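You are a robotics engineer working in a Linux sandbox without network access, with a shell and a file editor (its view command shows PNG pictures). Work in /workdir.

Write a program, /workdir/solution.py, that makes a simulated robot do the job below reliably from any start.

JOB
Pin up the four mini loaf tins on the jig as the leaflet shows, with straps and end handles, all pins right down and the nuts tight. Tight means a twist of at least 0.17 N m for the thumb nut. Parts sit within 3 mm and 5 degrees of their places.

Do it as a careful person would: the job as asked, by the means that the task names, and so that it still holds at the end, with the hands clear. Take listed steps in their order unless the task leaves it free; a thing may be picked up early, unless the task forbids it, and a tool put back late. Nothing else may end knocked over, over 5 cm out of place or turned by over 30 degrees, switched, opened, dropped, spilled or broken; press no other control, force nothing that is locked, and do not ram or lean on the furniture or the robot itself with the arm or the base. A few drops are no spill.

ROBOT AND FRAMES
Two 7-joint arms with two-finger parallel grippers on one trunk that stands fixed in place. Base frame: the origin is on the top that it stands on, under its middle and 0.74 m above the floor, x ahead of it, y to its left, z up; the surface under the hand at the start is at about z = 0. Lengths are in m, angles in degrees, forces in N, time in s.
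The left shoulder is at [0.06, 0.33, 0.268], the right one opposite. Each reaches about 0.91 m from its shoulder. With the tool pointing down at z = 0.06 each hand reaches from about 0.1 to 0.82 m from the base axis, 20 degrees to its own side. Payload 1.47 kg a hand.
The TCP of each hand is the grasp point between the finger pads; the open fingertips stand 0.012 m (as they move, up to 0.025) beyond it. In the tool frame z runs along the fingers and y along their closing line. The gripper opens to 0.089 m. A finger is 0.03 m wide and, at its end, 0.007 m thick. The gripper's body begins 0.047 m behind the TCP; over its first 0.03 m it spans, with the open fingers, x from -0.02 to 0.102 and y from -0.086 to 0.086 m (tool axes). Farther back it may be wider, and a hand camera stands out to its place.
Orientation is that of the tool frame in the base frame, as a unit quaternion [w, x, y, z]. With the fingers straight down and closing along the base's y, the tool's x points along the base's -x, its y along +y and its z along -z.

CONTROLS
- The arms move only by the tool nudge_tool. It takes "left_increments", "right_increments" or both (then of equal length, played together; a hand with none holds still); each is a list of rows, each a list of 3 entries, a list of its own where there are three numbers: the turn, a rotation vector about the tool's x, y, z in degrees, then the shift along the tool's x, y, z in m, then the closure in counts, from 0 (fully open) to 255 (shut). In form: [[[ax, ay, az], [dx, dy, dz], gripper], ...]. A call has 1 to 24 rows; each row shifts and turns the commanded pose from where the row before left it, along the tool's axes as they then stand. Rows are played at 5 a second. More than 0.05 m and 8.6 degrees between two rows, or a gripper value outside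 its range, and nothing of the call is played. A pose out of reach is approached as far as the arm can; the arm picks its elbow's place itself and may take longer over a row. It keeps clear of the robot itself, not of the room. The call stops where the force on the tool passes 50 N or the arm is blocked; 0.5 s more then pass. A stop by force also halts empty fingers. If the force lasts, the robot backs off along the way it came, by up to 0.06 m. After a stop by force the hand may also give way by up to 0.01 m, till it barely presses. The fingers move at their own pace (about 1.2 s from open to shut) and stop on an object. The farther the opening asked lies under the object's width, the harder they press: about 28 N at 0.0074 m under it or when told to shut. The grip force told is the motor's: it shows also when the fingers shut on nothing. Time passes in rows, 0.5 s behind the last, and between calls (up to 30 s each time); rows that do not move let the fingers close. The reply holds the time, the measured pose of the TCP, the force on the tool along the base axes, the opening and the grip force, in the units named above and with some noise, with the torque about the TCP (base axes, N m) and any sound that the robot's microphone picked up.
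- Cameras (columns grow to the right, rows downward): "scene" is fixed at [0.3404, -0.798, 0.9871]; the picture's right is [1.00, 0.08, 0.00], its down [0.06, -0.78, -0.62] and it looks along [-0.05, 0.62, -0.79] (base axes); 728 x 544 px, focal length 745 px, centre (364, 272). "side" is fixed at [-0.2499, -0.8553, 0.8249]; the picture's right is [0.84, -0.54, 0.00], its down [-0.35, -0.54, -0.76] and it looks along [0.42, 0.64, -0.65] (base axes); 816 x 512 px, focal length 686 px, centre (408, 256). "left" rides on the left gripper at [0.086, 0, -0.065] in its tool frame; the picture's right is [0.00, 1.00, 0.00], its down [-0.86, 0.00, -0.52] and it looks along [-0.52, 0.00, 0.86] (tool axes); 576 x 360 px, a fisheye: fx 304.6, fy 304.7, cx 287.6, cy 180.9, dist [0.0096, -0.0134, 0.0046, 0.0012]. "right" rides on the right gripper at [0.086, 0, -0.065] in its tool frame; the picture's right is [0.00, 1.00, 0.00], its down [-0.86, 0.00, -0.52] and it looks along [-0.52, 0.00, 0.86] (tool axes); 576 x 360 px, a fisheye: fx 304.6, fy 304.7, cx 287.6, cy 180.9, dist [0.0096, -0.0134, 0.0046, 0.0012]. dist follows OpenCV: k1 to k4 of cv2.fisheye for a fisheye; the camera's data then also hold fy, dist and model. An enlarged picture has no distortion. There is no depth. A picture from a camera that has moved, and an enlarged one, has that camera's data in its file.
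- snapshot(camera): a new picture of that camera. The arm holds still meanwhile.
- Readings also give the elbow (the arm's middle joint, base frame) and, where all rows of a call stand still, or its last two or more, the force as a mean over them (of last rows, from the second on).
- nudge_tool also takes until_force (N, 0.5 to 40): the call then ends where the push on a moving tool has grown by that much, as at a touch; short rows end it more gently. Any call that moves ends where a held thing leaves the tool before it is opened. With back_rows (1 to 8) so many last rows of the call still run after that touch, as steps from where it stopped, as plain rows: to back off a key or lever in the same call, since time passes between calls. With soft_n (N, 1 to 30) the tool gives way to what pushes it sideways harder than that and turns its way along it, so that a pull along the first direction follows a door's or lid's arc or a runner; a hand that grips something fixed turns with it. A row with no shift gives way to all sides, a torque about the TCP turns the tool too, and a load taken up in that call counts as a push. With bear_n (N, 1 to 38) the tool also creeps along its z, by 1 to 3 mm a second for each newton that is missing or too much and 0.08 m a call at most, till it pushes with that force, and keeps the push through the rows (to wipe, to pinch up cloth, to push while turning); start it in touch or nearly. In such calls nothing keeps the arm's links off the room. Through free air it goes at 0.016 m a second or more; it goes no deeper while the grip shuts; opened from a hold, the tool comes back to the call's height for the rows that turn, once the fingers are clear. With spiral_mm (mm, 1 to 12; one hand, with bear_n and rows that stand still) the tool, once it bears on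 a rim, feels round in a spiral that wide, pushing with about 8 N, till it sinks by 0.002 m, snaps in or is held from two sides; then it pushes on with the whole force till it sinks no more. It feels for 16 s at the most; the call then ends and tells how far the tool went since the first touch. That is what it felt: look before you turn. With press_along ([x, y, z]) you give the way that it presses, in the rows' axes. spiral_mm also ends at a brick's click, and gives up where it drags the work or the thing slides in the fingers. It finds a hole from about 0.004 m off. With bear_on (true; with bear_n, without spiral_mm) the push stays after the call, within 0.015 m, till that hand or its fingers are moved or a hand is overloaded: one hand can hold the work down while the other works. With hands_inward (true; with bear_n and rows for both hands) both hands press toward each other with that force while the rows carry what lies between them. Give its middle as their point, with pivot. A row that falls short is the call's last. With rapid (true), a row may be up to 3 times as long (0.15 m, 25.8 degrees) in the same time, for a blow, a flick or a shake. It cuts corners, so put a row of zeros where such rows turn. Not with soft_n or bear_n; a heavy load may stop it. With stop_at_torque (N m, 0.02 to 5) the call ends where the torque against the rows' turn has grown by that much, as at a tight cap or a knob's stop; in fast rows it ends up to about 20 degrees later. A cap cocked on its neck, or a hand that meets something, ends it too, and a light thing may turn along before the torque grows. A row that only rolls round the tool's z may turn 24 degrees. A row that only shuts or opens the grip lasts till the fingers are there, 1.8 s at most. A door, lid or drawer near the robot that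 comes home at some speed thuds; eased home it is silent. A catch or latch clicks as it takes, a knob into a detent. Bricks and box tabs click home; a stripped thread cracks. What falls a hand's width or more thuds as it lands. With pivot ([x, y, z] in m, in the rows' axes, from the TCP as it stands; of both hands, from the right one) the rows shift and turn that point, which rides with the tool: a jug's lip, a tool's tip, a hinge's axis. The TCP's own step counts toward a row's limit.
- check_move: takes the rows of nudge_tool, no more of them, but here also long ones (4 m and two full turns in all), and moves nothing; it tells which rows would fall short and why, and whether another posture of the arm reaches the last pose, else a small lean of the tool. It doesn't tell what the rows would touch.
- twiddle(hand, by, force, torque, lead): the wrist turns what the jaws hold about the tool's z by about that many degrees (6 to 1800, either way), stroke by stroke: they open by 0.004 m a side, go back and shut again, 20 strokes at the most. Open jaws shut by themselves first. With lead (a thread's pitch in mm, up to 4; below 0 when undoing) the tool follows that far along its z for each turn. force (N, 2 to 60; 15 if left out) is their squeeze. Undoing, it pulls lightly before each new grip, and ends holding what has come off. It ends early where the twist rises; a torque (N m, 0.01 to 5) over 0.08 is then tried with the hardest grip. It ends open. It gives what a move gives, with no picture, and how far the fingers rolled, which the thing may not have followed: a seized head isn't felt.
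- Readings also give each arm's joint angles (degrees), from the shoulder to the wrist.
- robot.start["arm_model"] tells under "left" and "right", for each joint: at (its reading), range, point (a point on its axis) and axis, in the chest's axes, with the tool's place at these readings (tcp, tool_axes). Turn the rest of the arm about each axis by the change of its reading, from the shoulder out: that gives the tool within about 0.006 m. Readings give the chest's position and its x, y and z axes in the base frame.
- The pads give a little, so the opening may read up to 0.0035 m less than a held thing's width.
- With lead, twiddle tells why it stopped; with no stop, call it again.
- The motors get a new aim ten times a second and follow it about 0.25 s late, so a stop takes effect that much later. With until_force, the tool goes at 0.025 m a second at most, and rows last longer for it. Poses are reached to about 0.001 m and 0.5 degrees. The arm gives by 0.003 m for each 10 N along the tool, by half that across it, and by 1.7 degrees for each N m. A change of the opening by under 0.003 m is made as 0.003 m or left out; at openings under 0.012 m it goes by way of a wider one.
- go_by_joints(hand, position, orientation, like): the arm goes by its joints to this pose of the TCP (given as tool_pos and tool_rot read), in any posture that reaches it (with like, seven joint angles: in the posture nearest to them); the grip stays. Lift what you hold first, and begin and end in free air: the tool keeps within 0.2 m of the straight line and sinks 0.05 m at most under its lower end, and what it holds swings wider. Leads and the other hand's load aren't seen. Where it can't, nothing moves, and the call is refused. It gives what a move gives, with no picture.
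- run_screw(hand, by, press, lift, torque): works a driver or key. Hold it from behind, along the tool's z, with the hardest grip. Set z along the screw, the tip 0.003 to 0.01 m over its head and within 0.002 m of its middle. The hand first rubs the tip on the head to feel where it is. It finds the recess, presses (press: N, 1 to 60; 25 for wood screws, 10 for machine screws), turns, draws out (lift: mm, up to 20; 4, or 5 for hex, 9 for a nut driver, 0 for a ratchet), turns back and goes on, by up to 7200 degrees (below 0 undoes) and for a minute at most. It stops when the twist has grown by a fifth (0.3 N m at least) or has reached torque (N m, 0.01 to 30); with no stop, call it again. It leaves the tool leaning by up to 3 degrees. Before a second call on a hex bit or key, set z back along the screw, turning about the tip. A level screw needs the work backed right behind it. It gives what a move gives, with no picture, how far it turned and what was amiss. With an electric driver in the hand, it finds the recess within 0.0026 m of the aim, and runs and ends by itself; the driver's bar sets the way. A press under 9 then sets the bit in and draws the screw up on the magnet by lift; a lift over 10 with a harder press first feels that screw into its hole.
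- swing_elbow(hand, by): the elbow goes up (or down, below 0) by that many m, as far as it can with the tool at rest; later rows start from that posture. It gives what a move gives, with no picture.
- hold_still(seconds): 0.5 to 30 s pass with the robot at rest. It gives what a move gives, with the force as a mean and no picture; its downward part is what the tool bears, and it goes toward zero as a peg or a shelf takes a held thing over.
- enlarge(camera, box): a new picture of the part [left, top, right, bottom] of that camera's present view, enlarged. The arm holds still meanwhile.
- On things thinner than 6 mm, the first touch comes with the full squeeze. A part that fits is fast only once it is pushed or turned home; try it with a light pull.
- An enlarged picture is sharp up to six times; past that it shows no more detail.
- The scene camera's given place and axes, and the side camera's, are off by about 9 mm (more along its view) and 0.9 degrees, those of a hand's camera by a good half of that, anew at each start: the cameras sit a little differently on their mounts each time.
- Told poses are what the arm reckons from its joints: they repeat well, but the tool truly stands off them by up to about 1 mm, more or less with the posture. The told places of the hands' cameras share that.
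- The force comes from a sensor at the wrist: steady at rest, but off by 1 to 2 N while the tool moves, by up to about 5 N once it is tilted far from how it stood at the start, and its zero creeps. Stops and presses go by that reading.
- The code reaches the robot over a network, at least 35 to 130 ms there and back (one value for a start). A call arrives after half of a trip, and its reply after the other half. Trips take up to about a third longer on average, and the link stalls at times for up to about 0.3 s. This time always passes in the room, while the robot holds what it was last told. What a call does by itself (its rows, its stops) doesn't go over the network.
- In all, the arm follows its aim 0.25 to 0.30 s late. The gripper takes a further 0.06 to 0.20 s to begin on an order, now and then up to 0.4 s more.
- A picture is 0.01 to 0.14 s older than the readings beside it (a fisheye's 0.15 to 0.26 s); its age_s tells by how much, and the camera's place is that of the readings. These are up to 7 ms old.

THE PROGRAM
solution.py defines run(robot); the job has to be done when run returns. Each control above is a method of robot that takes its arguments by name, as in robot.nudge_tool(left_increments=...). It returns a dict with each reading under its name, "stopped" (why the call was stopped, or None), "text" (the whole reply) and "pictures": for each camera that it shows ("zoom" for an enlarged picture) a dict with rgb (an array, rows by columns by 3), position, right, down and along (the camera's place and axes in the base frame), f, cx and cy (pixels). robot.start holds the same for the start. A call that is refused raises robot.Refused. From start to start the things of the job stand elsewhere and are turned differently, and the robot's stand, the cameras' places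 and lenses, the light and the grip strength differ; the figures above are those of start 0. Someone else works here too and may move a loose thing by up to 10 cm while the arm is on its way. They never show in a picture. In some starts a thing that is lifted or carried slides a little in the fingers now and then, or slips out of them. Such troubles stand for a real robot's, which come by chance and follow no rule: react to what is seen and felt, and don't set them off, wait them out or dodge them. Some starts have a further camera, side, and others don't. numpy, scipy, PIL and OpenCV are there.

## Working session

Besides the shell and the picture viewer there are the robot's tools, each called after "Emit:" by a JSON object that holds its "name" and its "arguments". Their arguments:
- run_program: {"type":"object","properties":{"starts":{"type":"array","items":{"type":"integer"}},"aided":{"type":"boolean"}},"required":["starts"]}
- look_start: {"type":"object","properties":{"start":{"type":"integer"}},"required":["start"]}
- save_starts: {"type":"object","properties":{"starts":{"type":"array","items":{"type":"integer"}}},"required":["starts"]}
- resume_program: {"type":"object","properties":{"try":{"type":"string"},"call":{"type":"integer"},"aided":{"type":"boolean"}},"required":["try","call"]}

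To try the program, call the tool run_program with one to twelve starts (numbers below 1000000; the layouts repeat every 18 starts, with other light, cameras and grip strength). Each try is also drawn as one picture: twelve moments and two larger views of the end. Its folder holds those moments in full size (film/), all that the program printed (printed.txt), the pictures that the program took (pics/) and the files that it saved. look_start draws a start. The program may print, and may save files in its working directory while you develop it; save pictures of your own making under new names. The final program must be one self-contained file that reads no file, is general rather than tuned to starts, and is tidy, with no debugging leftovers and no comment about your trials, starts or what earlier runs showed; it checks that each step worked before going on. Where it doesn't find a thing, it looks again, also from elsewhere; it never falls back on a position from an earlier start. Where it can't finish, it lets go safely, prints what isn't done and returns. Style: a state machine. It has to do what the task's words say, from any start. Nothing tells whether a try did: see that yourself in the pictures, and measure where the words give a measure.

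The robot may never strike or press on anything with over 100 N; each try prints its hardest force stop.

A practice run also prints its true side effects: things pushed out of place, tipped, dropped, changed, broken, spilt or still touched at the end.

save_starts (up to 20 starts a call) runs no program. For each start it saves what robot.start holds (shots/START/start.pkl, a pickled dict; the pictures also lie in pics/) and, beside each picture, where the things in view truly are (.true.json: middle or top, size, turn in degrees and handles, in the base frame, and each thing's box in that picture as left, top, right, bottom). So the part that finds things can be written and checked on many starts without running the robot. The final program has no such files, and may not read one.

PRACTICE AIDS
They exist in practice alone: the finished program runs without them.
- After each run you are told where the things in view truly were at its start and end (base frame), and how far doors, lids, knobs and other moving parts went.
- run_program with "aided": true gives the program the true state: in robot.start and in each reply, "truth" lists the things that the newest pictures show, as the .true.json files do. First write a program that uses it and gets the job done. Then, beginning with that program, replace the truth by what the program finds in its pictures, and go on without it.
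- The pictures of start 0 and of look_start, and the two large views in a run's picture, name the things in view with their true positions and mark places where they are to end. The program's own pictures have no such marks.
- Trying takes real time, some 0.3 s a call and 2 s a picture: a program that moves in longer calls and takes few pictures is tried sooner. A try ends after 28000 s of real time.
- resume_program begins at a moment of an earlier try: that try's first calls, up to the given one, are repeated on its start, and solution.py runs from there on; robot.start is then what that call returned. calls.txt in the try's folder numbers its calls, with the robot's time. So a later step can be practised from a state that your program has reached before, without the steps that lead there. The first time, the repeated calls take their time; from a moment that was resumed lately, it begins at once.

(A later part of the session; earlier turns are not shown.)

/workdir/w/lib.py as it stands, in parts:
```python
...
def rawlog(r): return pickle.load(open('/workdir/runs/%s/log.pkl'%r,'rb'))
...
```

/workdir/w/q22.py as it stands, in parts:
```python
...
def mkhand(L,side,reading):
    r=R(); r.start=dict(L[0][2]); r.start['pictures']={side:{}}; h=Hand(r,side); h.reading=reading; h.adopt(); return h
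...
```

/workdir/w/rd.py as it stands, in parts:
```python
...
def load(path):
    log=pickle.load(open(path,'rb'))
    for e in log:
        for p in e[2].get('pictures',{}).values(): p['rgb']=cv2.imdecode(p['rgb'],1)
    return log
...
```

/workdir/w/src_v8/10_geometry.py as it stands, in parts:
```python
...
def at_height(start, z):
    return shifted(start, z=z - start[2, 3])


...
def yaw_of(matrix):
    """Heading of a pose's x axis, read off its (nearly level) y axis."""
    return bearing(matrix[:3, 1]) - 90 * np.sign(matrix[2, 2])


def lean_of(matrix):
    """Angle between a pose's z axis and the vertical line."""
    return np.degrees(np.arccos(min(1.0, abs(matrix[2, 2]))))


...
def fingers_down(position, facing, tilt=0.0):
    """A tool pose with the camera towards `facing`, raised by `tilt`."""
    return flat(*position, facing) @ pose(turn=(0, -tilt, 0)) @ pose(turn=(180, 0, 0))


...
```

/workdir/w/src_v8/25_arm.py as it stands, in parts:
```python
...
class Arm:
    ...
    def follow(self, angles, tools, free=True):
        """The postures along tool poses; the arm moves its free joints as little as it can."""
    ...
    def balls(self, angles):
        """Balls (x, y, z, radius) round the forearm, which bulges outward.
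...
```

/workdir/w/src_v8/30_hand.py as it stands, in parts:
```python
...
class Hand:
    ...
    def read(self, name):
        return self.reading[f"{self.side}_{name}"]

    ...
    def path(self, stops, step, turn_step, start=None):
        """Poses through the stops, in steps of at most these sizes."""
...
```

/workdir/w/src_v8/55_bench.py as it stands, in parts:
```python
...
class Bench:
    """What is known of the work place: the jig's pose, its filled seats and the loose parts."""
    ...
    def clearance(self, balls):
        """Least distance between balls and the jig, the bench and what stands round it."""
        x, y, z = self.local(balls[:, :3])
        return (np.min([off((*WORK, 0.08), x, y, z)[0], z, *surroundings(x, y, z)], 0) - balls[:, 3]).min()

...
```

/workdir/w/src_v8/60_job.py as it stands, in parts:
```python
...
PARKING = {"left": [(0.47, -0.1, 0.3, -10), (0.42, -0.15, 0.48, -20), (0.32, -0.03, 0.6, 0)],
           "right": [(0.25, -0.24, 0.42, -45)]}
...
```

```bash
cd /workdir; grep -n "unwind\|park room\|leant\|REFUSED\|!!!!\|=====\|blocked\|passed\|50 N" runs/033_start234/out.txt | cut -c1-230 | head -110
```

```text
4:      #25 unwind left [ 42.   7.  20. 116.  -3.  58. -25.] -> [ 60.   6.   1. 116.  -0.  58. -27.] miss 1.2 deg, tool off 0.3 mm, 1.1 s 
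5:         park room left 2 -21.3
6:         park room left 3 10.5
7:         park room left 4 10.5
9:  66.8 #44 next_step ======== 0 tin [ 0.    -0.117]
11:      #47 unwind right [  3. -31.  38. 146.  21.  61. -54.] -> [ 43. -24.   1. 147.   0.  57. -36.] miss 0.8 deg, tool off 0.4 mm, 1.6 s 
23: 103.4 #69 next_step ======== 1 tin [ 0.    -0.039]
34: 133.2 #88 next_step ======== 2 tin [0.    0.039]
37:         park room right 2 122.5
38:      #92 unwind left [ 29.  -3. -22.  51.  -2. 131.   7.] -> [ 29.  -3. -22.  51.  -2. 131.   7.] miss 23.6 deg, tool off 0.6 mm, 1.3 s 
61:      #95 unwind left [ 29.  -3. -22.  51.  -2. 131.   7.] -> [ 29.  -3. -22.  51.  -2. 131.   7.] miss 23.6 deg, tool off 0.0 mm, 1.3 s 
62:         park room left 2 11.4
63:         park room left 3 11.2
64:         park room left 4 -5.6
65:      #99 unwind right [ 29. -40. -44. 106. -27. 104.  31.] -> [-42. -22.  -1. 107.  -0.  95.   2.] miss 1.3 deg, tool off 0.5 mm, 2.2 s 
74: 182.6 #119 next_step ======== 3 tin [0.    0.117]
76:      #122 unwind right [113. -24. -45. 147. -59.  56. 106.] -> [ 62. -18.   3. 149. -42.  43.  94.] miss 2.6 deg, tool off 0.4 mm, 1.8 s 
82:      #132 unwind right [ 64. -10.  16. 125.   4.  49.  -3.] -> [ 78. -10.   2. 125.   1.  49.  -1.] miss 2.3 deg, tool off 0.3 mm, 1.1 s 
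92: 223.5 #152 next_step ======== 4 strap [-0.032  0.   ]
97:      #159 unwind right [ 57. -14. -19. 128.  -6.  50.   5.] -> [ 37. -13.  -0. 128.  -0.  50.   0.] miss 0.3 deg, tool off 0.3 mm, 1.3 s 
106: 254.5 #177 next_step ======== 5 strap [0.032 0.   ]
117: 274.9 #195 next_step ======== 6 pin [-0.032 -0.117]
119:         park room right 2 117.7
120:      #199 unwind left [ 29.  -3. -21.  52.  -2. 131.   7.] -> [  5.  -3.   1.  52.  -0. 131.   5.] miss 0.7 deg, tool off 0.2 mm, 1.3 s 
124:      #205 unwind left [ 49.  39.  34.  82. -26.  52.  15.] -> [72. 34.  2. 83. -1. 49.  0.] miss 1.5 deg, tool off 0.5 mm, 1.5 s 
145: 318.9 #232 next_step ======== 7 pin [ 0.032 -0.117]
160: 348.1 #253 next_step ======== 8 pin [-0.032 -0.039]
173: 376.5 #274 next_step ======== 9 pin [ 0.032 -0.039]
186: 405.2 #295 next_step ======== 10 pin [-0.032  0.039]
189:      #298 unwind left [ 34.   9.  24. 115.  -4.  57. -30.] -> [ 56.   8.   2. 115.  -0.  57. -33.] miss 1.7 deg, tool off 0.5 mm, 1.2 s 
202: 437.8 #322 next_step ======== 11 pin [0.032 0.039]
205:      #325 unwind left [ 28. -12.  29. 136.   7.  54. -36.] -> [ 57. -10.   2. 136.   0.  54. -31.] miss 2.1 deg, tool off 0.3 mm, 1.4 s 
216: 469.4 #346 next_step ======== 12 pin [-0.032  0.117]
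219:      #349 unwind left [ 30.  -4.  22. 129.   1.  54. -40.] -> [ 45.  -3.   7. 129.   0.  54. -39.] miss 6.8 deg, tool off 0.5 mm, 1.2 s 
242: 500.2 #372 next_step ======== 13 pin [0.032 0.117]
252:         park room left 2 -70.7
253:         park room left 3 -26.6
254:         park room left 4 -19.3
255:      #376 unwind right [-13. -25. -22. 107.  -9.  96.  11.] -> [-42. -22.  -1. 107.  -0.  95.   2.] miss 1.8 deg, tool off 0.4 mm, 1.4 s 
272:      #399 nudge_tool {} [0.3222, -0.002, 0.1405] F [-0.2, 0.1, -0.1] w 0.0136 row 17 (right): the force on the tool passed its limit at 50 N (the readings are from afte 
273: 520.2 #399 recover !!!!!!!! the right arm did not get there (stopped in row 17 (right hand): the force on the tool passed its limit at 50 N (the readings are from after the stop); the commanded pose is now the measured one)
279:      #406 nudge_tool {} [0.3316, 0.0331, 0.1352] F [-2.0, -4.8, -0.3] w 0.0136 row 5 (left): the arm was blocked (hand on the other arm) ['the left forearm leant on something, up to 243 N:']
280: 526.1 #407 recover !!!!!!!! the right arm did not get there (stopped in row 5 (left hand): the arm was blocked (hand on the other arm); the commanded pose is now the measured one)
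288:      #416 nudge_tool {} [0.3272, 0.0155, 0.1403] F [-0.5, 0.2, 0.4] w 0.0136 row 4 (left): the arm was blocked (hand on the other arm) ['the left forearm leant on something, up to 182 N:']
289: 531.9 #417 recover !!!!!!!! the right arm did not get there (stopped in row 4 (left hand): the arm was blocked (hand on the other arm); the commanded pose is now the measured one)
292:      #421 nudge_tool {} [0.2607, -0.0087, 0.1445] F [0.0, -0.2, 0.3] w 0.0136 row 5 (right): the force on the tool passed its limit at 50 N (the readings are from after 
293: 535.5 #421 recover !!!!!!!! the right arm did not get there (stopped in row 5 (right hand): the force on the tool passed its limit at 50 N (the readings are from after the stop); the commanded pose is now the measured one)
298: 545.7 #427 recover !!!!!!!! the pin had to be gripped afresh
300:      #432 unwind right [ 52. -76. -44. 161. -33. 103.  40.] -> [ -5. -54.   0. 164.  -2.  85.  -4.] miss 0.3 deg, tool off 0.5 mm, 2.0 s 
301:         park room right 2 197.9
302: 556.7 #435 recover !!!!!!!! the left arm did not get there (it fell short)
307:         park room left 2 -10.7
308:         park room left 3 12.0
309:         park room left 4 12.1
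310:      #445 unwind right [-23. -24. -16. 107.  -6.  96.   7.] -> [-43. -22.  -1. 107.   0.  95.   1.] miss 1.6 deg, tool off 0.4 mm, 1.3 s 
321: 603.8 #467 next_step ======== 14 end handle [ 0.    -0.176]
323:      #470 unwind right [ 11.   7.  46. 119.  -6.  56.  60.] -> [ 54.   5.   2. 119.  -0.  56.  56.] miss 2.3 deg, tool off 0.4 mm, 1.7 s 
327:      #477 unwind right [ 30. -33. -28. 141. -20.  55.  16.] -> [ -3. -29.   0. 142.   0.  52.  -0.] miss 0.2 deg, tool off 0.5 mm, 1.5 s 
336: 639.1 #496 next_step ======== 15 end handle [0.    0.176]
347: 678.7 #518 next_step ======== 16 thumb nut [-0.032 -0.176]
349:         park room right 2 120.8
354:      #526 unwind left [ 56.  41.  19.  72.  -2.  58. -48.] -> [ 68.  40.   2.  72.  12.  60. -55.] miss 2.1 deg, tool off 0.6 mm, 1.1 s 
369: 893.5 #554 next_step ======== 17 thumb nut [ 0.032 -0.176]
372:         park room left 2 -12.4
373:         park room left 3 11.9
374:         park room left 4 12.0
375:      #558 unwind right [  1. -28. -31. 106. -14.  98.  16.] -> [-42. -22.  -1. 107.  -0.  95.   2.] miss 1.5 deg, tool off 0.4 mm, 1.7 s 
385:      #580 unwind right [  2. -35.  18. 155.  11.  59. -33.] -> [ 21. -34.   0. 156.  -1.  58. -23.] miss 0.3 deg, tool off 0.2 mm, 1.2 s 
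386:         park room right 2 173.2
387:      #584 unwind left [ 23.  -3. -17.  52.  -1. 131.   6.] -> [ 23.  -3. -17.  52.  -1. 131.   6.] miss 18.5 deg, tool off 0.1 mm, 1.2 s 
393: 934.6 #584 recover !!!!!!!! there was no way to the thumb nut
395:      #587 unwind left [ 23.  -3. -17.  52.  -1. 131.   6.] -> [ 23.  -3. -17.  52.  -1. 131.   6.] miss 18.5 deg, tool off 0.0 mm, 1.2 s 
401: 937.8 #587 recover !!!!!!!! there was no way to the thumb nut
403:      #590 unwind left [ 23.  -3. -17.  52.  -1. 131.   6.] -> [ 23.  -3. -17.  52.  -1. 131.   6.] miss 18.5 deg, tool off 0.0 mm, 1.1 s 
409: 940.4 #590 recover !!!!!!!! there was no way to the thumb nut
411:      #593 unwind left [ 23.  -3. -17.  52.  -1. 131.   6.] -> [ 23.  -3. -17.  52.  -1. 131.   6.] miss 18.5 deg, tool off 0.0 mm, 1.2 s 
417: 943.1 #593 recover !!!!!!!! there was no way to the thumb nut
419:      #596 unwind left [ 23.  -3. -17.  52.  -1. 131.   6.] -> [ 23.  -3. -17.  52.  -1. 131.   6.] miss 18.5 deg, tool off 0.0 mm, 1.2 s 
425: 945.8 #596 recover !!!!!!!! there was no way to the thumb nut
427:      #599 unwind left [ 23.  -3. -17.  52.  -1. 131.   6.] -> [ 23.  -3. -17.  52.  -1. 131.   6.] miss 18.5 deg, tool off 0.0 mm, 1.2 s 
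433: 948.4 #599 recover !!!!!!!! there was no way to the thumb nut
435:      #602 unwind left [ 23.  -3. -17.  52.  -1. 131.   6.] -> [ 23.  -3. -17.  52.  -1. 131.   6.] miss 18.5 deg, tool off 0.0 mm, 1.2 s 
441: 951.1 #602 recover !!!!!!!! there was no way to the thumb nut
443:      #605 unwind left [ 23.  -3. -17.  52.  -1. 131.   6.] -> [ 23.  -3. -17.  52.  -1. 131.   6.] miss 18.5 deg, tool off 0.0 mm, 1.2 s 
449: 953.7 #605 recover !!!!!!!! there was no way to the thumb nut
451:      #608 unwind left [ 23.  -3. -17.  52.  -1. 131.   6.] -> [ 23.  -3. -17.  52.  -1. 131.   6.] miss 18.5 deg, tool off 0.0 mm, 1.2 s 
457: 956.3 #608 recover !!!!!!!! there was no way to the thumb nut
459:      #611 unwind left [ 23.  -3. -17.  52.  -1. 131.   6.] -> [ 23.  -3. -17.  52.  -1. 131.   6.] miss 18.5 deg, tool off 0.0 mm, 1.2 s 
465: 958.9 #611 recover !!!!!!!! there was no way to the thumb nut
467:      #614 unwind left [ 23.  -3. -17.  52.  -1. 131.   6.] -> [ 23.  -3. -17.  52.  -1. 131.   6.] miss 18.5 deg, tool off 0.0 mm, 1.2 s 
473: 961.5 #614 recover !!!!!!!! there was no way to the thumb nut
475:      #617 unwind left [ 23.  -3. -17.  52.  -1. 131.   6.] -> [ 23.  -3. -17.  52.  -1. 131.   6.] miss 18.5 deg, tool off 0.0 mm, 1.2 s 
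481: 964.1 #617 recover !!!!!!!! there was no way to the thumb nut
483:      #620 unwind left [ 23.  -3. -17.  52.  -1. 131.   6.] -> [ 23.  -3. -17.  52.  -1. 131.   6.] miss 18.5 deg, tool off 0.0 mm, 1.2 s 
489: 966.7 #620 recover !!!!!!!! there was no way to the thumb nut
491:      #623 unwind left [ 23.  -3. -17.  52.  -1. 131.   6.] -> [ 23.  -3. -17.  52.  -1. 131.   6.] miss 18.5 deg, tool off 0.0 mm, 1.2 s 
497: 969.4 #623 recover !!!!!!!! there was no way to the thumb nut
499:      #626 unwind left [ 23.  -3. -17.  52.  -1. 131.   6.] -> [ 23.  -3. -17.  52.  -1. 131.   6.] miss 18.5 deg, tool off 0.0 mm, 1.2 s 
505: 972.0 #626 recover !!!!!!!! there was no way to the thumb nut
507:      #629 unwind left [ 23.  -3. -17.  52.  -1. 131.   6.] -> [ 23.  -3. -17.  52.  -1. 131.   6.] miss 18.5 deg, tool off 0.0 mm, 1.2 s 
513: 974.6 #629 recover !!!!!!!! there was no way to the thumb nut
515:      #632 unwind left [ 23.  -3. -17.  52.  -1. 131.   6.] -> [ 23.  -3. -17.  52.  -1. 131.   6.] miss 18.5 deg, tool off 0.0 mm, 1.1 s 
521: 977.1 #632 recover !!!!!!!! there was no way to the thumb nut
523:      #635 unwind left [ 23.  -3. -17.  52.  -1. 131.   6.] -> [ 23.  -3. -17.  52.  -1. 131.   6.] miss 18.5 deg, tool off 0.0 mm, 1.1 s 
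529: 979.7 #635 recover !!!!!!!! there was no way to the thumb nut
531:      #638 unwind left [ 23.  -3. -17.  52.  -1. 131.   6.] -> [ 23.  -3. -17.  52.  -1. 131.   6.] miss 18.5 deg, tool off 0.0 mm, 1.1 s 
537: 982.3 #638 recover !!!!!!!! there was no way to the thumb nut
539:      #641 unwind left [ 23.  -3. -17.  52.  -1. 131.   6.] -> [ 23.  -3. -17.  52.  -1. 131.   6.] miss 18.5 deg, tool off 0.0 mm, 1.2 s 
545: 985.0 #641 recover !!!!!!!! there was no way to the thumb nut
547:      #644 unwind left [ 23.  -3. -17.  52.  -1. 131.   6.] -> [ 23.  -3. -17.  52.  -1. 131.   6.] miss 18.5 deg, tool off 0.0 mm, 1.2 s 
```

```bash
cd /workdir/w; sed -n 217,268p ../runs/033_start216/out.txt | cut -c1-200; cat > q27.py <<'E'
from q22 import *
r=sys.argv[1]; i=int(sys.argv[2])
L=rawlog(r); cal=pickle.load(open('/workdir/runs/%s/cal.pkl'%r,'rb')); b=Bench(); b.jig=cal['left'][1]
while 'left_tool_pos' not in L[i][2]: i-=1
h=mkhand(L,'left',L[i][2]); print(h.read('joint angles'),h.aim[:3,3],yaw_of(h.aim),lean_of(h.aim))
rise = at_height(h.aim, max(h.aim[2, 3], 0.16))
stages = [fingers_down((*(h.shoulder + (x, y)), z), facing) for x, y, z, facing in PARKING['left']]
for c in (1,2,3):
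    tools=[h.aim]+h.path([rise,*stages[-c:]],0.06,15); P=h.arm.follow(h.read('joint angles'),tools)
    print('way',c)
    for t,a in zip(tools,P):
        B=h.arm.balls(a); print('  ',t[:3,3].round(2),'%4.0f'%yaw_of(t),a.round(),[round(1000*b.clearance(x[None])) for x in B],'swing %.0f'%(1000*(B[0,3]-0.048)))
E
python3 q27.py 033_start216 369
```

```text
 472.0 #344 next_step ======== 12 pin [-0.032  0.117]
 472.0 #344 approach 
      #344 to_seat 42 errands [('l', 2.6), ('l', 2.8), ('l', 2.9)]
      #347 unwind left [ 30.  -3.  21. 129.   1.  54. -39.] -> [ 45.  -3.   6. 129.   0.  54. -38.] miss 6.5 deg, tool off 0.2 mm, 1.2 s 
         no way (room) <genexpr> l [0.27 0.07 0.09] f0 l0
         no way (room) <genexpr> l [0.27 0.07 0.09] f0 l0
         no way (room) <genexpr> l [0.27 0.07 0.09] f0 l0
         no way (room) <genexpr> l [0.27 0.07 0.09] f0 l0
         no way (room) <genexpr> l [0.27 0.07 0.09] f0 l0
         no way (arm) <genexpr> l [0.27 0.07 0.09] f0 l0
      #352 look 0.92 d [ 0.1  1.1 -0. ]  
 480.2 #354 grasp left part (-0.105 -0.255 z25 l0 y-225) facing -45 lean 0 cost 2.58 -> seat 0 0 
 484.5 #357 carry w 0.0137 f 20.8
         no way (room) carry l [0.27 0.07 0.12] f-0 l-0
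         no way (room) carry l [0.27 0.07 0.12] f-0 l-0
         no way (room) carry l [0.27 0.07 0.12] f-0 l-0
         no way (room) carry l [0.27 0.07 0.12] f-0 l-0
         no way (room) carry l [0.27 0.07 0.12] f-0 l-0
         no way (room) carry l [0.27 0.07 0.12] f-0 l-0
      route [(-0.106, -0.255, 0.095), (-0.032, 0.117, 0.095), (-0.032, 0.117, 0.07)]
      #360 in_grip 0.84 d [ 0.9  0.1 -0.8] [0.1 0.1 0. ] 
      #360 sight_socket [-0.1  0.3]
      #363 nudge_tool {'until_force': 4} [0.2688, 0.0665, 0.0925] F [0.1, 0.5, 0.0] w 0.0137 row 11 (left): touch 
 496.3 #364 check [0.2688, 0.0665, 0.0924]
      #368 nudge_tool {'until_force': 6} [0.2672, 0.0665, 0.1071] F [0.1, 0.7, 0.6] w 0.0047 row 9 (left): touch 
      #369 touch_top -0.1
 503.9 #369 next_step ======== 13 pin [0.032 0.117]
 503.9 #369 approach 
      #369 to_seat 22 errands [('l', 2.9), ('l', 3.1), ('l', 3.6)]
         no way (room) way_in l [ 0.2  -0.35  0.05] f225 l15
         no way (room) way_in l [ 0.2  -0.35  0.05] f45 l-15
         no way (room) way_in l [ 0.2  -0.35  0.06] f225 l0
         no way (room) way_in l [ 0.2  -0.35  0.05] f270 l15
         no way (room) way_in l [ 0.2  -0.35  0.06] f45 l0
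         no way (room) way_in l [ 0.2  -0.35  0.05] f0 l-15
         no way (room) way_in l [ 0.2  -0.35  0.06] f270 l0
         park room left 2 -71.4
         park room left 3 -27.3
         park room left 4 -20.1
      #373 unwind right [-10. -26. -24. 107. -10.  96.  12.] -> [-42. -23.  -1. 107.  -0.  95.   2.] miss 1.3 deg, tool off 0.3 mm, 1.5 s 
         no way (arm) <genexpr> r [0.33 0.07 0.09] f45 l-15
         no way (arm) <genexpr> r [0.33 0.07 0.09] f45 l-15
         no way (arm) <genexpr> r [0.33 0.07 0.09] f45 l-15
         no way (arm) <genexpr> r [0.33 0.07 0.09] f45 l-15
         no way (arm) <genexpr> r [0.33 0.07 0.09] f45 l-15
         no way (arm) <genexpr> r [0.33 0.07 0.09] f45 l-15
      #383 look 0.93 d [ 0.   1.2 -0. ]  
 513.7 #385 grasp right part (-0.104 -0.300 z25 l0 y-180) facing 0 lean -15 cost 3.83 -> seat 45 -15 
 518.0 #388 carry w 0.0137 f 21.2
      route [(0.117, -0.3, 0.053), (0.117, -0.24, 0.025), (0.117, 0.117, 0.025), (0.117, 0.117, 0.07), (0.032, 0.117, 0.07), (0.032, 0.117, 0.07)]
 526.0 #391 recover !!!!!!!! the right arm did not get there (it fell short)
 527.9 #393 carry w 0.0137 f 21.1
[56.3, -17.4, -4.6, 152.8, -2.0, 44.3, 53.6] [0.2672 0.0664 0.1269] 0.22906822229070656 0.16205650476161854
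way 1
   [0.27 0.07 0.13]    0 [ 56. -17.  -5. 153.  -2.  44.  54.] [25, 84, 118, 252, 219] swing 0
   [0.27 0.07 0.16]    0 [ 56. -21.  -4. 150.  -2.  51.  54.] [9, 67, 101, 285, 252] swing 0
   [0.28 0.09 0.21]    0 [ 54. -28.  -7. 146.  -4.  61.  51.] [-24, 40, 61, 261, 269] swing 0
   [0.29 0.12 0.26]    0 [ 53. -32.  -9. 141.  -5.  71.  47.] [-44, 24, 30, 235, 246] swing 0
   [0.3  0.14 0.31]    0 [ 51. -35. -11. 134.  -6.  80.  44.] [-56, 16, 8, 210, 224] swing 0
   [0.32 0.17 0.36]    0 [ 50. -35. -13. 126.  -7.  88.  40.] [-60, 16, -7, 185, 201] swing 0
   [0.33 0.2  0.4 ]    0 [ 50. -33. -15. 117.  -8.  96.  36.] [-58, 21, -16, 160, 179] swing 0
   [0.34 0.22 0.45]    0 [ 50. -30. -18. 106.  -9. 103.  32.] [-50, 31, -20, 136, 158] swing 0
   [0.35 0.25 0.5 ]    0 [ 49. -25. -21.  92.  -9. 111.  27.] [-38, 48, -18, 113, 138] swing 0
   [0.37 0.27 0.55]    0 [ 50. -18. -26.  76.  -9. 120.  20.] [-17, 74, -6, 92, 120] swing 0
   [0.38 0.3  0.6 ]    0 [ 48.  -4. -37.  52.  -4. 131.   8.] [18, 119, 29, 80, 111] swing 0
way 2
   [0.27 0.07 0.13]    0 [ 56. -17.  -5. 153.  -2.  44.  54.] [25, 84, 118, 252, 219] swing 0
   [0.27 0.07 0.16]    0 [ 56. -21.  -4. 150.  -2.  51.  54.] [9, 67, 101, 285, 252] swing 0
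   [0.3  0.08 0.21]   -3 [ 55. -24.  -8. 144.  -4.  60.  47.] [-8, 57, 76, 271, 280] swing 0
   [0.33 0.1  0.25]   -6 [ 53. -24. -11. 136.  -5.  68.  40.] [-16, 56, 59, 255, 268] swing 0
   [0.36 0.12 0.3 ]   -8 [ 53. -22. -14. 127.  -6.  75.  33.] [-15, 61, 50, 240, 256] swing 0
   [0.39 0.13 0.34]  -11 [ 52. -19. -17. 117.  -6.  82.  25.] [-9, 72, 47, 225, 244] swing 0
   [0.42 0.15 0.39]  -14 [ 52. -15. -21. 105.  -5.  89.  18.] [4, 90, 50, 211, 233] swing 0
   [0.45 0.16 0.43]  -17 [ 51.  -8. -25.  91.  -3.  97.   9.] [24, 114, 61, 198, 224] swing 0
   [0.48 0.18 0.48]  -20 [ 49.   2. -30.  73.   1. 106.  -1.] [51, 148, 83, 188, 201] swing 0
   [0.45 0.21 0.51]  -15 [ 48.  -2. -30.  71.  -1. 111.   3.] [36, 133, 61, 159, 188] swing 0
   [0.43 0.24 0.54]  -10 [ 48.  -4. -31.  67.  -3. 117.   6.] [25, 123, 44, 131, 160] swing 0
   [0.4  0.27 0.57]   -5 [ 47.  -5. -32.  61.  -3. 123.   8.] [19, 118, 33, 104, 134] swing 0
   [0.38 0.3  0.6 ]    0 [ 44.  -4. -35.  52.  -3. 131.   8.] [19, 121, 31, 79, 111] swing 0
way 3
   [0.27 0.07 0.13]    0 [ 56. -17.  -5. 153.  -2.  44.  54.] [25, 84, 118, 252, 219] swing 0
   [0.27 0.07 0.16]    0 [ 56. -21.  -4. 150.  -2.  51.  54.] [9, 67, 101, 285, 252] swing 0
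   [0.31 0.09 0.18]   -1 [ 53. -22. -10. 146.  -4.  56.  45.] [-4, 66, 78, 260, 271] swing 0
   [0.35 0.12 0.21]   -3 [ 51. -20. -14. 140.  -6.  59.  37.] [-8, 71, 63, 234, 250] swing 0
   [0.4  0.15 0.23]   -5 [ 49. -17. -19. 133.  -6.  63.  29.] [-6, 81, 55, 209, 230] swing 0
   [0.44 0.18 0.25]   -7 [ 48. -13. -24. 125.  -6.  67.  20.] [3, 95, 53, 186, 211] swing 0
   [0.49 0.2  0.28]   -8 [ 46.  -7. -28. 116.  -4.  71.  11.] [17, 114, 58, 165, 193] swing 0
   [0.53 0.23 0.3 ]  -10 [ 44.   0. -32. 105.   0.  75.   2.] [36, 137, 70, 145, 153] swing 0
   [0.52 0.22 0.34]  -12 [ 46.  -2. -31.  99.  -1.  82.   2.] [32, 132, 66, 155, 165] swing 0
   [0.5  0.2  0.39]  -15 [ 47.  -2. -30.  92.  -1.  89.   2.] [33, 131, 67, 165, 177] swing 0
   [0.49 0.19 0.44]  -18 [ 47.  -1. -29.  84.  -1.  97.   1.] [39, 137, 72, 176, 189] swing 0
   [0.48 0.18 0.48]  -20 [ 48.   2. -29.  73.   1. 106.  -1.] [51, 148, 83, 188, 201] swing 0
   [0.45 0.21 0.51]  -15 [ 48.  -2. -30.  71.  -1. 111.   3.] [36, 134, 62, 159, 188] swing 0
   [0.43 0.24 0.54]  -10 [ 47.  -4. -30.  67.  -2. 117.   6.] [25, 123, 45, 131, 160] swing 0
   [0.4  0.27 0.57]   -5 [ 46.  -5. -31.  61.  -3. 123.   8.] [19, 119, 34, 104, 134] swing 0
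   [0.38 0.3  0.6 ]    0 [ 43.  -3. -34.  52.  -3. 131.   8.] [20, 121, 31, 79, 111] swing 0
```

```bash
cd /workdir; grep -n "passed its limit" runs/033_start221/out.txt | cut -c1-200; n=$(grep -n "passed its limit" runs/033_start221/out.txt | head -1 | cut -d: -f1); sed -n "$((n-14)),$((n+10))p" runs/033_start221/out.txt | cut -c1-220; echo; n=$(grep -n "!!!!" runs/033_start218/out.txt | head -1 | cut -d: -f1); sed -n "$((n-8)),\$p" runs/033_start218/out.txt | grep -v "no way" | cut -c1-200 | head -150
```

```text
196:      #366 nudge_tool {'until_force': 6} [0.3338, 0.1663, 0.1075] F [0.2, 0.0, 0.6] w 0.0045 row 9 (left): the force on the tool passed its limit at 50 N (the readings are from after  
 490.6 #340 check [0.2678, 0.1676, 0.092]
      #344 nudge_tool {'until_force': 6} [0.27, 0.1659, 0.1073] F [-0.8, -1.0, 3.7] w 0.0038 row 9 (left): touch 
      #345 touch_top 0.1
 498.2 #345 next_step ======== 13 pin [0.032 0.117]
 498.2 #345 approach 
      #345 to_seat 29 errands [('l', 2.1), ('l', 2.2), ('l', 2.3)]
      #349 look 0.87 d [-0.6 -0.2  0. ]  
 503.8 #351 grasp left part (-0.104 -0.301 z25 l0 y90) facing 270 lean -0 cost 2.11 -> seat -45 -0 
 508.3 #354 carry w 0.0134 f 27.9
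      route [(0.117, -0.3, 0.053), (0.117, -0.24, 0.025), (0.117, 0.117, 0.025), (0.117, 0.117, 0.07), (0.032, 0.117, 0.07), (0.032, 0.117, 0.07)]
      #358 in_grip 0.86 d [ 1.1 -0.5 -1.2] [ 0.2 -0.1  0. ] 
      #358 sight_socket [ 0.2 -0.3]
      #361 nudge_tool {'until_force': 4} [0.3324, 0.1663, 0.0929] F [0.0, 0.4, 0.6] w 0.0134 row 11 (left): touch 
 522.5 #362 check [0.3325, 0.1661, 0.0929]
      #366 nudge_tool {'until_force': 6} [0.3338, 0.1663, 0.1075] F [0.2, 0.0, 0.6] w 0.0045 row 9 (left): the force on the tool passed its limit at 50 N (the readings are from after  
      #367 touch_top 0.3
 529.7 #367 next_step ======== 14 end handle [ 0.    -0.176]
 529.7 #367 search 
      #371 spot (0.155 -0.363 z-0 l0 y-196) (0.179 -0.226 z-0 l0 y-172)
 535.5 #371 approach 
      #371 to_seat 14 errands [('r', 1.0), ('l', 1.4), ('r', 1.7)]
      #375 look 0.87 d [-0.3  0.6  0. ]  
 542.9 #377 grasp left part (0.179 -0.226 z0 l0 y-172) facing 188 lean 0 cost 1.44 -> seat 180 0 
 547.8 #380 carry w 0.0026 f 24.9
      route [(-0.143, -0.261, 0.04), (-0.143, -0.201, 0.02), (-0.143, -0.176, 0.02), (-0.143, -0.176, 0.088), (0.0, -0.176, 0.088), (0.0, -0.176, 0.088)]

 125.8 #81 next_step ======== 1 tin [ 0.    -0.039]
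 125.8 #81 approach 
      #81 to_seat 136 errands [('r', 1.8), ('l', 2.0), ('r', 2.2)]
      #85 look 0.98 d [ 0.3  0.3 -0. ]  
 132.3 #87 grasp left part (0.114 0.401 z-0 l0 y-184) facing -4 lean 0 cost 2.02 -> seat 0 0 
 138.3 #90 carry w 0.0500 f 21.6
      route [(0.146, 0.3, 0.05), (0.146, 0.24, 0.031), (0.146, -0.039, 0.031), (0.146, -0.039, 0.066), (0.0, -0.039, 0.066), (0.0, -0.039, 0.066)]
      #92 nudge_tool {} [0.4462, 0.3159, 0.0846] F [0.4, 0.2, -0.1] w 0.0202 row 6 (left): the held thing left the tool 
 140.2 #92 recover !!!!!!!! the left arm did not get there (stopped in row 6 (left hand): the held thing left the tool; the commanded pose is now the measured one)
 143.9 #96 search 
      #99 unwind left [ 40. -16. -36. 138. -12.  55.  12.] -> [  2. -12.   0. 139.  -0.  54.   3.] miss 0.2 deg, tool off 0.6 mm, 1.5 s 
      #106 spot (0.142 0.315 z-0 l0 y-2) (-0.059 0.410 z-0 l0 y14) (-0.160 0.159 z-0 l0 y65)
 150.9 #106 approach 
      #106 to_seat 142 errands [('l', 1.7), ('r', 1.7), ('r', 2.2)]
      #110 look 0.98 d [-0.1 -0.1 -0. ] (0.141 0.315 z-0 l0 y-2) 
 161.9 #112 grasp left part (0.141 0.315 z-0 l0 y-2) facing -2 lean 0 cost 1.68 -> seat 0 0 
 168.7 #115 carry w 0.0500 f 21.7
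      route [(0.146, 0.3, 0.05), (0.146, 0.24, 0.031), (0.146, -0.039, 0.031), (0.146, -0.039, 0.066), (0.0, -0.039, 0.066), (0.0, -0.039, 0.066)]
      #118 in_grip 0.94 d [ 0.7 -0.1  0.6] [ 0.1 -0.5  0. ] 
      #121 nudge_tool {'until_force': 4} [0.3007, 0.0114, 0.064] F [-0.4, 0.3, 0.9] w 0.05 row 19 (left): touch 
 182.0 #122 check [0.3007, 0.0114, 0.0639]
      #124 look 0.96 d [-0.7 -0.  -0. ]  
 183.8 #124 next_step ======== 2 tin [0.    0.039]
 183.8 #124 approach 
      #124 to_seat 88 errands [('r', 1.5), ('r', 1.9), ('l', 2.3)]
      #127 unwind left [ 32. -11.  21. 136.   5.  54.  48.] -> [ 47. -10.   6. 136.   2.  54.  51.] miss 5.8 deg, tool off 0.2 mm, 1.2 s 
         park room left 2 65.7
         park room left 3 97.9
         park room left 4 43.8
      #131 unwind right [ -3. -27. -28. 107. -12.  97.  14.] -> [-42. -22.  -1. 107.  -0.  95.   2.] miss 1.6 deg, tool off 0.3 mm, 1.5 s 
      #136 look 0.94 d [-2.2  0.7  0. ] (-0.162 0.160 z-0 l0 y65) 
 204.8 #138 grasp right part (-0.162 0.160 z-0 l0 y65) facing 65 lean 0 cost 1.53 -> seat 0 0 
 211.6 #141 carry w 0.0500 f 21.6
      route [(-0.146, 0.159, 0.05), (-0.146, 0.099, 0.026), (-0.146, 0.039, 0.026), (-0.146, 0.039, 0.066), (0.0, 0.039, 0.066), (0.0, 0.039, 0.066)]
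      #144 in_grip 0.96 d [ 0.   0.1 -0.2] [-0.1 -0.3 -0. ] 
      #147 nudge_tool {'until_force': 4} [0.301, 0.0885, 0.064] F [0.1, -0.1, 0.8] w 0.05 row 19 (right): touch 
 225.1 #148 check [0.3002, 0.0887, 0.064]
      #150 look 0.96 d [ 0.2 -0.3 -0. ]  
 226.9 #150 next_step ======== 3 tin [0.    0.117]
 226.9 #150 approach 
      #150 to_seat 52 errands [('l', 2.0), ('l', 2.0), ('l', 2.5)]
      #155 unwind right [-48. -17.  67. 101.  16.  86.  47.] -> [ 27.  -5.   2. 101.   0.  84.  60.] miss 2.6 deg, tool off 0.5 mm, 2.3 s 
         park room right 2 150.3
      #159 unwind left [ 36.  -4. -27.  52.  -2. 131.   7.] -> [ 15.  -3.  -8.  52.  -1. 131.   6.] miss 9.5 deg, tool off 0.5 mm, 1.4 s 
      #163 look 0.97 d [-0.5  0.9 -0. ] (-0.059 0.411 z-0 l0 y14) 
 247.3 #165 grasp left part (-0.059 0.411 z-0 l0 y14) facing 14 lean -15 cost 1.96 -> seat 0 -15 
 254.3 #168 carry w 0.0504 f 21.4
      route [(0.146, 0.3, 0.06), (0.146, 0.24, 0.06), (0.146, 0.117, 0.06), (0.146, 0.117, 0.066), (0.0, 0.117, 0.066), (-0.0, 0.117, 0.066)]
      #171 in_grip 0.82 d [ 1.3 -0.   0. ] [ 0.1 -0.4  0. ] 
      #174 nudge_tool {'until_force': 4} [0.2979, 0.1675, 0.0653] F [0.3, -0.4, 0.5] w 0.0504 row 19 (left): touch 
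 268.5 #175 check [0.2978, 0.1675, 0.0652]
      #177 look 0.95 d [-0.7  1.  -0. ]  
 270.3 #177 next_step ======== 4 strap [-0.032  0.   ]
 270.3 #177 search 
      #181 spot (0.167 0.000 z14 l0 y-270) (0.119 0.000 z14 l0 y-270)
 275.2 #181 approach 
      #181 to_seat 72 errands [('r', 0.6), ('l', 0.7), ('r', 1.2)]
      #185 look 0.96 d [-1.6 -1.  -0. ]  
 282.6 #187 grasp left part (0.118 -0.001 z14 l0 y-270) facing -90 lean 0 cost 0.65 -> seat -90 0 
 287.2 #190 carry w 0.0202 f 22.1
      route [(0.117, -0.0, 0.03), (0.117, 0.0, 0.03), (0.117, 0.0, 0.089), (-0.032, -0.0, 0.089), (-0.032, -0.0, 0.089)]
      #193 in_grip 0.74 d [ 0.5 -0.  -0.4] [-0.   0.2  0.2] 
      #196 nudge_tool {'until_force': 4} [0.2689, 0.0486, 0.0856] F [0.1, 0.3, 1.4] w 0.0202 row 11 (left): touch 
 296.9 #197 check [0.2689, 0.0486, 0.0856]
      #199 look 0.80 d [ 0.2 -0.3 -0. ]  
 298.5 #199 next_step ======== 5 strap [0.032 0.   ]
 298.5 #199 approach 
      #199 to_seat 36 errands [('r', 0.9), ('l', 0.9), ('l', 1.4)]
      #203 look 0.95 d [-1.4 -0.9 -0. ]  
 302.8 #205 grasp left part (0.166 -0.001 z14 l0 y-270) facing -90 lean 0 cost 0.89 -> seat -90 0 
 307.2 #208 carry w 0.0202 f 22.1
      route [(0.117, -0.0, 0.03), (0.117, 0.0, 0.03), (0.117, 0.0, 0.089), (0.032, 0.0, 0.089), (0.032, 0.0, 0.089)]
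      #211 in_grip 0.80 d [-0.1 -0.  -0.1] [-0.   0.2  0.1] 
      #214 nudge_tool {'until_force': 4} [0.3332, 0.0495, 0.0822] F [0.0, 0.0, 0.7] w 0.0202 row 11 (left): touch 
 317.5 #215 check [0.3332, 0.0495, 0.0822]
      #217 look 0.78 d [ 0.4 -0.1 -0. ]  
 319.1 #217 next_step ======== 6 pin [-0.032 -0.117]
 319.1 #217 search 
      #221 spot (-0.062 -0.256 z25 l0 y0) (0.024 -0.256 z25 l0 y0) (-0.019 -0.256 z25 l0 y0) (0.024 -0.301 z25 l0 y0) (-0.105 -0.256 z25 l0 y0) (-0.019 -0.300 z25 l0 y0) (-0.105 -0.301 z25 l0 y0) (-0.
 323.9 #221 approach 
      #221 to_seat 332 errands [('l', 0.6), ('l', 0.6), ('l', 0.6)]
      #225 look 0.92 d [-0.2  0.3  0. ]  
 330.1 #227 grasp left part (-0.020 -0.255 z25 l0 y-225) facing -45 lean 0 cost 0.57 -> seat -45 0 
 334.3 #230 carry w 0.0137 f 22.1
      route [(-0.117, -0.256, 0.053), (-0.117, -0.196, 0.053), (-0.117, -0.117, 0.053), (-0.117, -0.117, 0.07), (-0.032, -0.117, 0.07), (-0.032, -0.117, 0.07)]
      #233 in_grip 0.80 d [ 0.7  0.  -0.5] [-0.4  0.4  0. ] 
      #233 sight_socket [ 0.2 -0.6]
      #236 nudge_tool {'until_force': 4} [0.2694, -0.0674, 0.1042] F [0.5, -0.1, 0.4] w 0.0137 row 8 (left): touch 
 347.4 #238 check [0.2694, -0.0673, 0.0931]
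      #242 nudge_tool {'until_force': 6} [0.2693, -0.0678, 0.1078] F [0.4, 0.4, 1.3] w 0.0043 row 9 (left): touch 
      #243 touch_top 0.6
 354.6 #243 next_step ======== 7 pin [ 0.032 -0.117]
 354.6 #243 approach 
      #243 to_seat 288 errands [('l', 0.6), ('l', 0.6), ('l', 0.6)]
      #247 look 0.92 d [0.  0.2 0. ]  
 359.2 #249 grasp left part (0.024 -0.256 z25 l0 y-225) facing -45 lean 0 cost 0.58 -> seat -45 0 
 363.4 #252 carry w 0.0137 f 21.9
      route [(0.117, -0.255, 0.053), (0.117, -0.195, 0.025), (0.117, -0.117, 0.025), (0.117, -0.117, 0.07), (0.032, -0.117, 0.07), (0.032, -0.117, 0.07)]
      #254 nudge_tool {} [0.4181, -0.2003, 0.1013] F [0.2, 0.0, 0.5] w 0.0 row 5 (left): the held thing left the tool 
 365.1 #254 recover !!!!!!!! the left arm did not get there (stopped in row 5 (left hand): the held thing left the tool; the commanded pose is now the measured one)
 368.6 #258 search 
      #272 spot (-0.104 -0.255 z25 l0 y0) (-0.104 -0.300 z25 l0 y0) (-0.061 -0.256 z25 l0 y0) (-0.061 -0.300 z25 l0 y0) (-0.019 -0.300 z25 l0 y0) (0.024 -0.300 z25 l0 y0) (0.112 -0.261 z-0 l90 y175)
 372.4 #272 approach 
      #272 to_seat 244 errands [('l', 0.7), ('l', 0.7), ('l', 0.7)]
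      #276 look 0.91 d [-2.2  0.2  0. ] (-0.063 -0.255 z25 l0 y-225) 
 382.3 #278 grasp left part (-0.063 -0.255 z25 l0 y-225) facing -45 lean 0 cost 0.71 -> seat -45 -0 
 387.4 #281 carry w 0.0137 f 21.6
      route [(0.117, -0.255, 0.053), (0.117, -0.195, 0.025), (0.117, -0.117, 0.025), (0.117, -0.117, 0.07), (0.032, -0.117, 0.07), (0.032, -0.117, 0.07)]
      #284 in_grip 0.83 d [ 0.5  0.  -0.6] [-0.4  0.5 -0. ] 
      #284 sight_socket [ 0.2 -0.1]
      #287 nudge_tool {'until_force': 4} [0.334, -0.0676, 0.0929] F [0.1, 0.2, 1.2] w 0.0137 row 11 (left): touch 
 398.8 #288 check [0.3339, -0.0676, 0.0928]
      #292 nudge_tool {'until_force': 6} [0.3336, -0.0672, 0.108] F [0.5, 0.0, 1.2] w 0.0047 row 8 (left): touch 
      #293 touch_top 0.8
 405.9 #293 next_step ======== 8 pin [-0.032 -0.039]
 405.9 #293 approach 
      #293 to_seat 202 errands [('l', 1.0), ('l', 1.0), ('l', 1.0)]
      #297 look 0.92 d [-1.4  0.5  0. ] (-0.106 -0.255 z25 l0 y-225) 
 410.7 #299 grasp left part (-0.106 -0.255 z25 l0 y-225) facing -45 lean 0 cost 0.96 -> seat -45 0 
 415.8 #302 carry w 0.0137 f 22.0
      route [(-0.117, -0.255, 0.053), (-0.117, -0.195, 0.02), (-0.117, -0.039, 0.02), (-0.117, -0.039, 0.07), (-0.032, -0.039, 0.07), (-0.032, -0.039, 0.07)]
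      #305 in_grip 0.81 d [ 0.4 -0.1 -0.5] [-0.5  0.3  0. ] 
      #305 sight_socket [ 0.  -0.3]
      #308 nudge_tool {'until_force': 4} [0.269, 0.011, 0.0925] F [0.5, 0.1, 1.1] w 0.0137 row 11 (left): touch 
 426.5 #309 check [0.269, 0.011, 0.0924]
      #313 nudge_tool {'until_force': 6} [0.2689, 0.0105, 0.1076] F [0.5, 0.4, 1.8] w 0.0043 row 9 (left): touch 
      #314 touch_top 0.4
 433.7 #314 next_step ======== 9 pin [ 0.032 -0.039]
 433.7 #314 approach 
      #314 to_seat 163 errands [('r', 1.1), ('r', 1.1), ('l', 1.1)]
      #318 look 0.92 d [-0.5  0.   0. ] (0.023 -0.300 z25 l0 y-225) 
 439.2 #320 grasp left part (0.023 -0.300 z25 l0 y-225) facing -45 lean 0 cost 1.09 -> seat -45 -0 
 444.4 #323 carry w 0.0137 f 21.9
      route [(0.117, -0.3, 0.053), (0.117, -0.24, 0.025), (0.117, -0.039, 0.025), (0.117, -0.039, 0.07), (0.032, -0.039, 0.07), (0.032, -0.039, 0.07)]
      #326 in_grip 0.85 d [ 0.7  0.  -0.5] [-0.3  0.5  0. ] 
      #326 sight_socket [ 0.6 -0.3]
      #329 nudge_tool {'until_force': 4} [0.3337, 0.0106, 0.0982] F [-0.2, 0.5, 0.4] w 0.0137 row 10 (left): touch 
 459.0 #331 check [0.3337, 0.0106, 0.0924]
      #335 nudge_tool {'until_force': 6} [0.3341, 0.0096, 0.1076] F [0.6, 0.0, 0.9] w 0.0047 row 9 (left): touch 
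      #336 touch_top 0.4
 466.2 #336 next_step ======== 10 pin [-0.032  0.039]
 466.2 #336 approach 
      #336 to_seat 117 errands [('l', 1.4), ('l', 1.4), ('l', 1.4)]
      #339 unwind left [ 33.  -6.  16. 132.   2.  54.   3.] -> [ 42.  -6.   7. 132.   1.  54.   4.] miss 7.4 deg, tool off 0.4 mm, 1.1 s 
      #343 look 0.92 d [-0.7  0.2  0. ] (-0.020 -0.300 z25 l0 y-225) 
 474.2 #345 grasp left part (-0.020 -0.300 z25 l0 y-225) facing -45 lean 0 cost 1.41 -> seat -45 0 
 479.2 #348 carry w 0.0137 f 22.4
      route [(-0.117, -0.3, 0.053), (-0.117, -0.24, 0.053), (-0.117, 0.039, 0.053), (-0.117, 0.039, 0.07), (-0.032, 0.039, 0.07), (-0.032, 0.039, 0.07)]
      #351 in_grip 0.84 d [ 0.7  0.1 -0.5] [-0.3  0.5 -0. ] 
      #351 sight_socket [ 0.5 -0.6]
```

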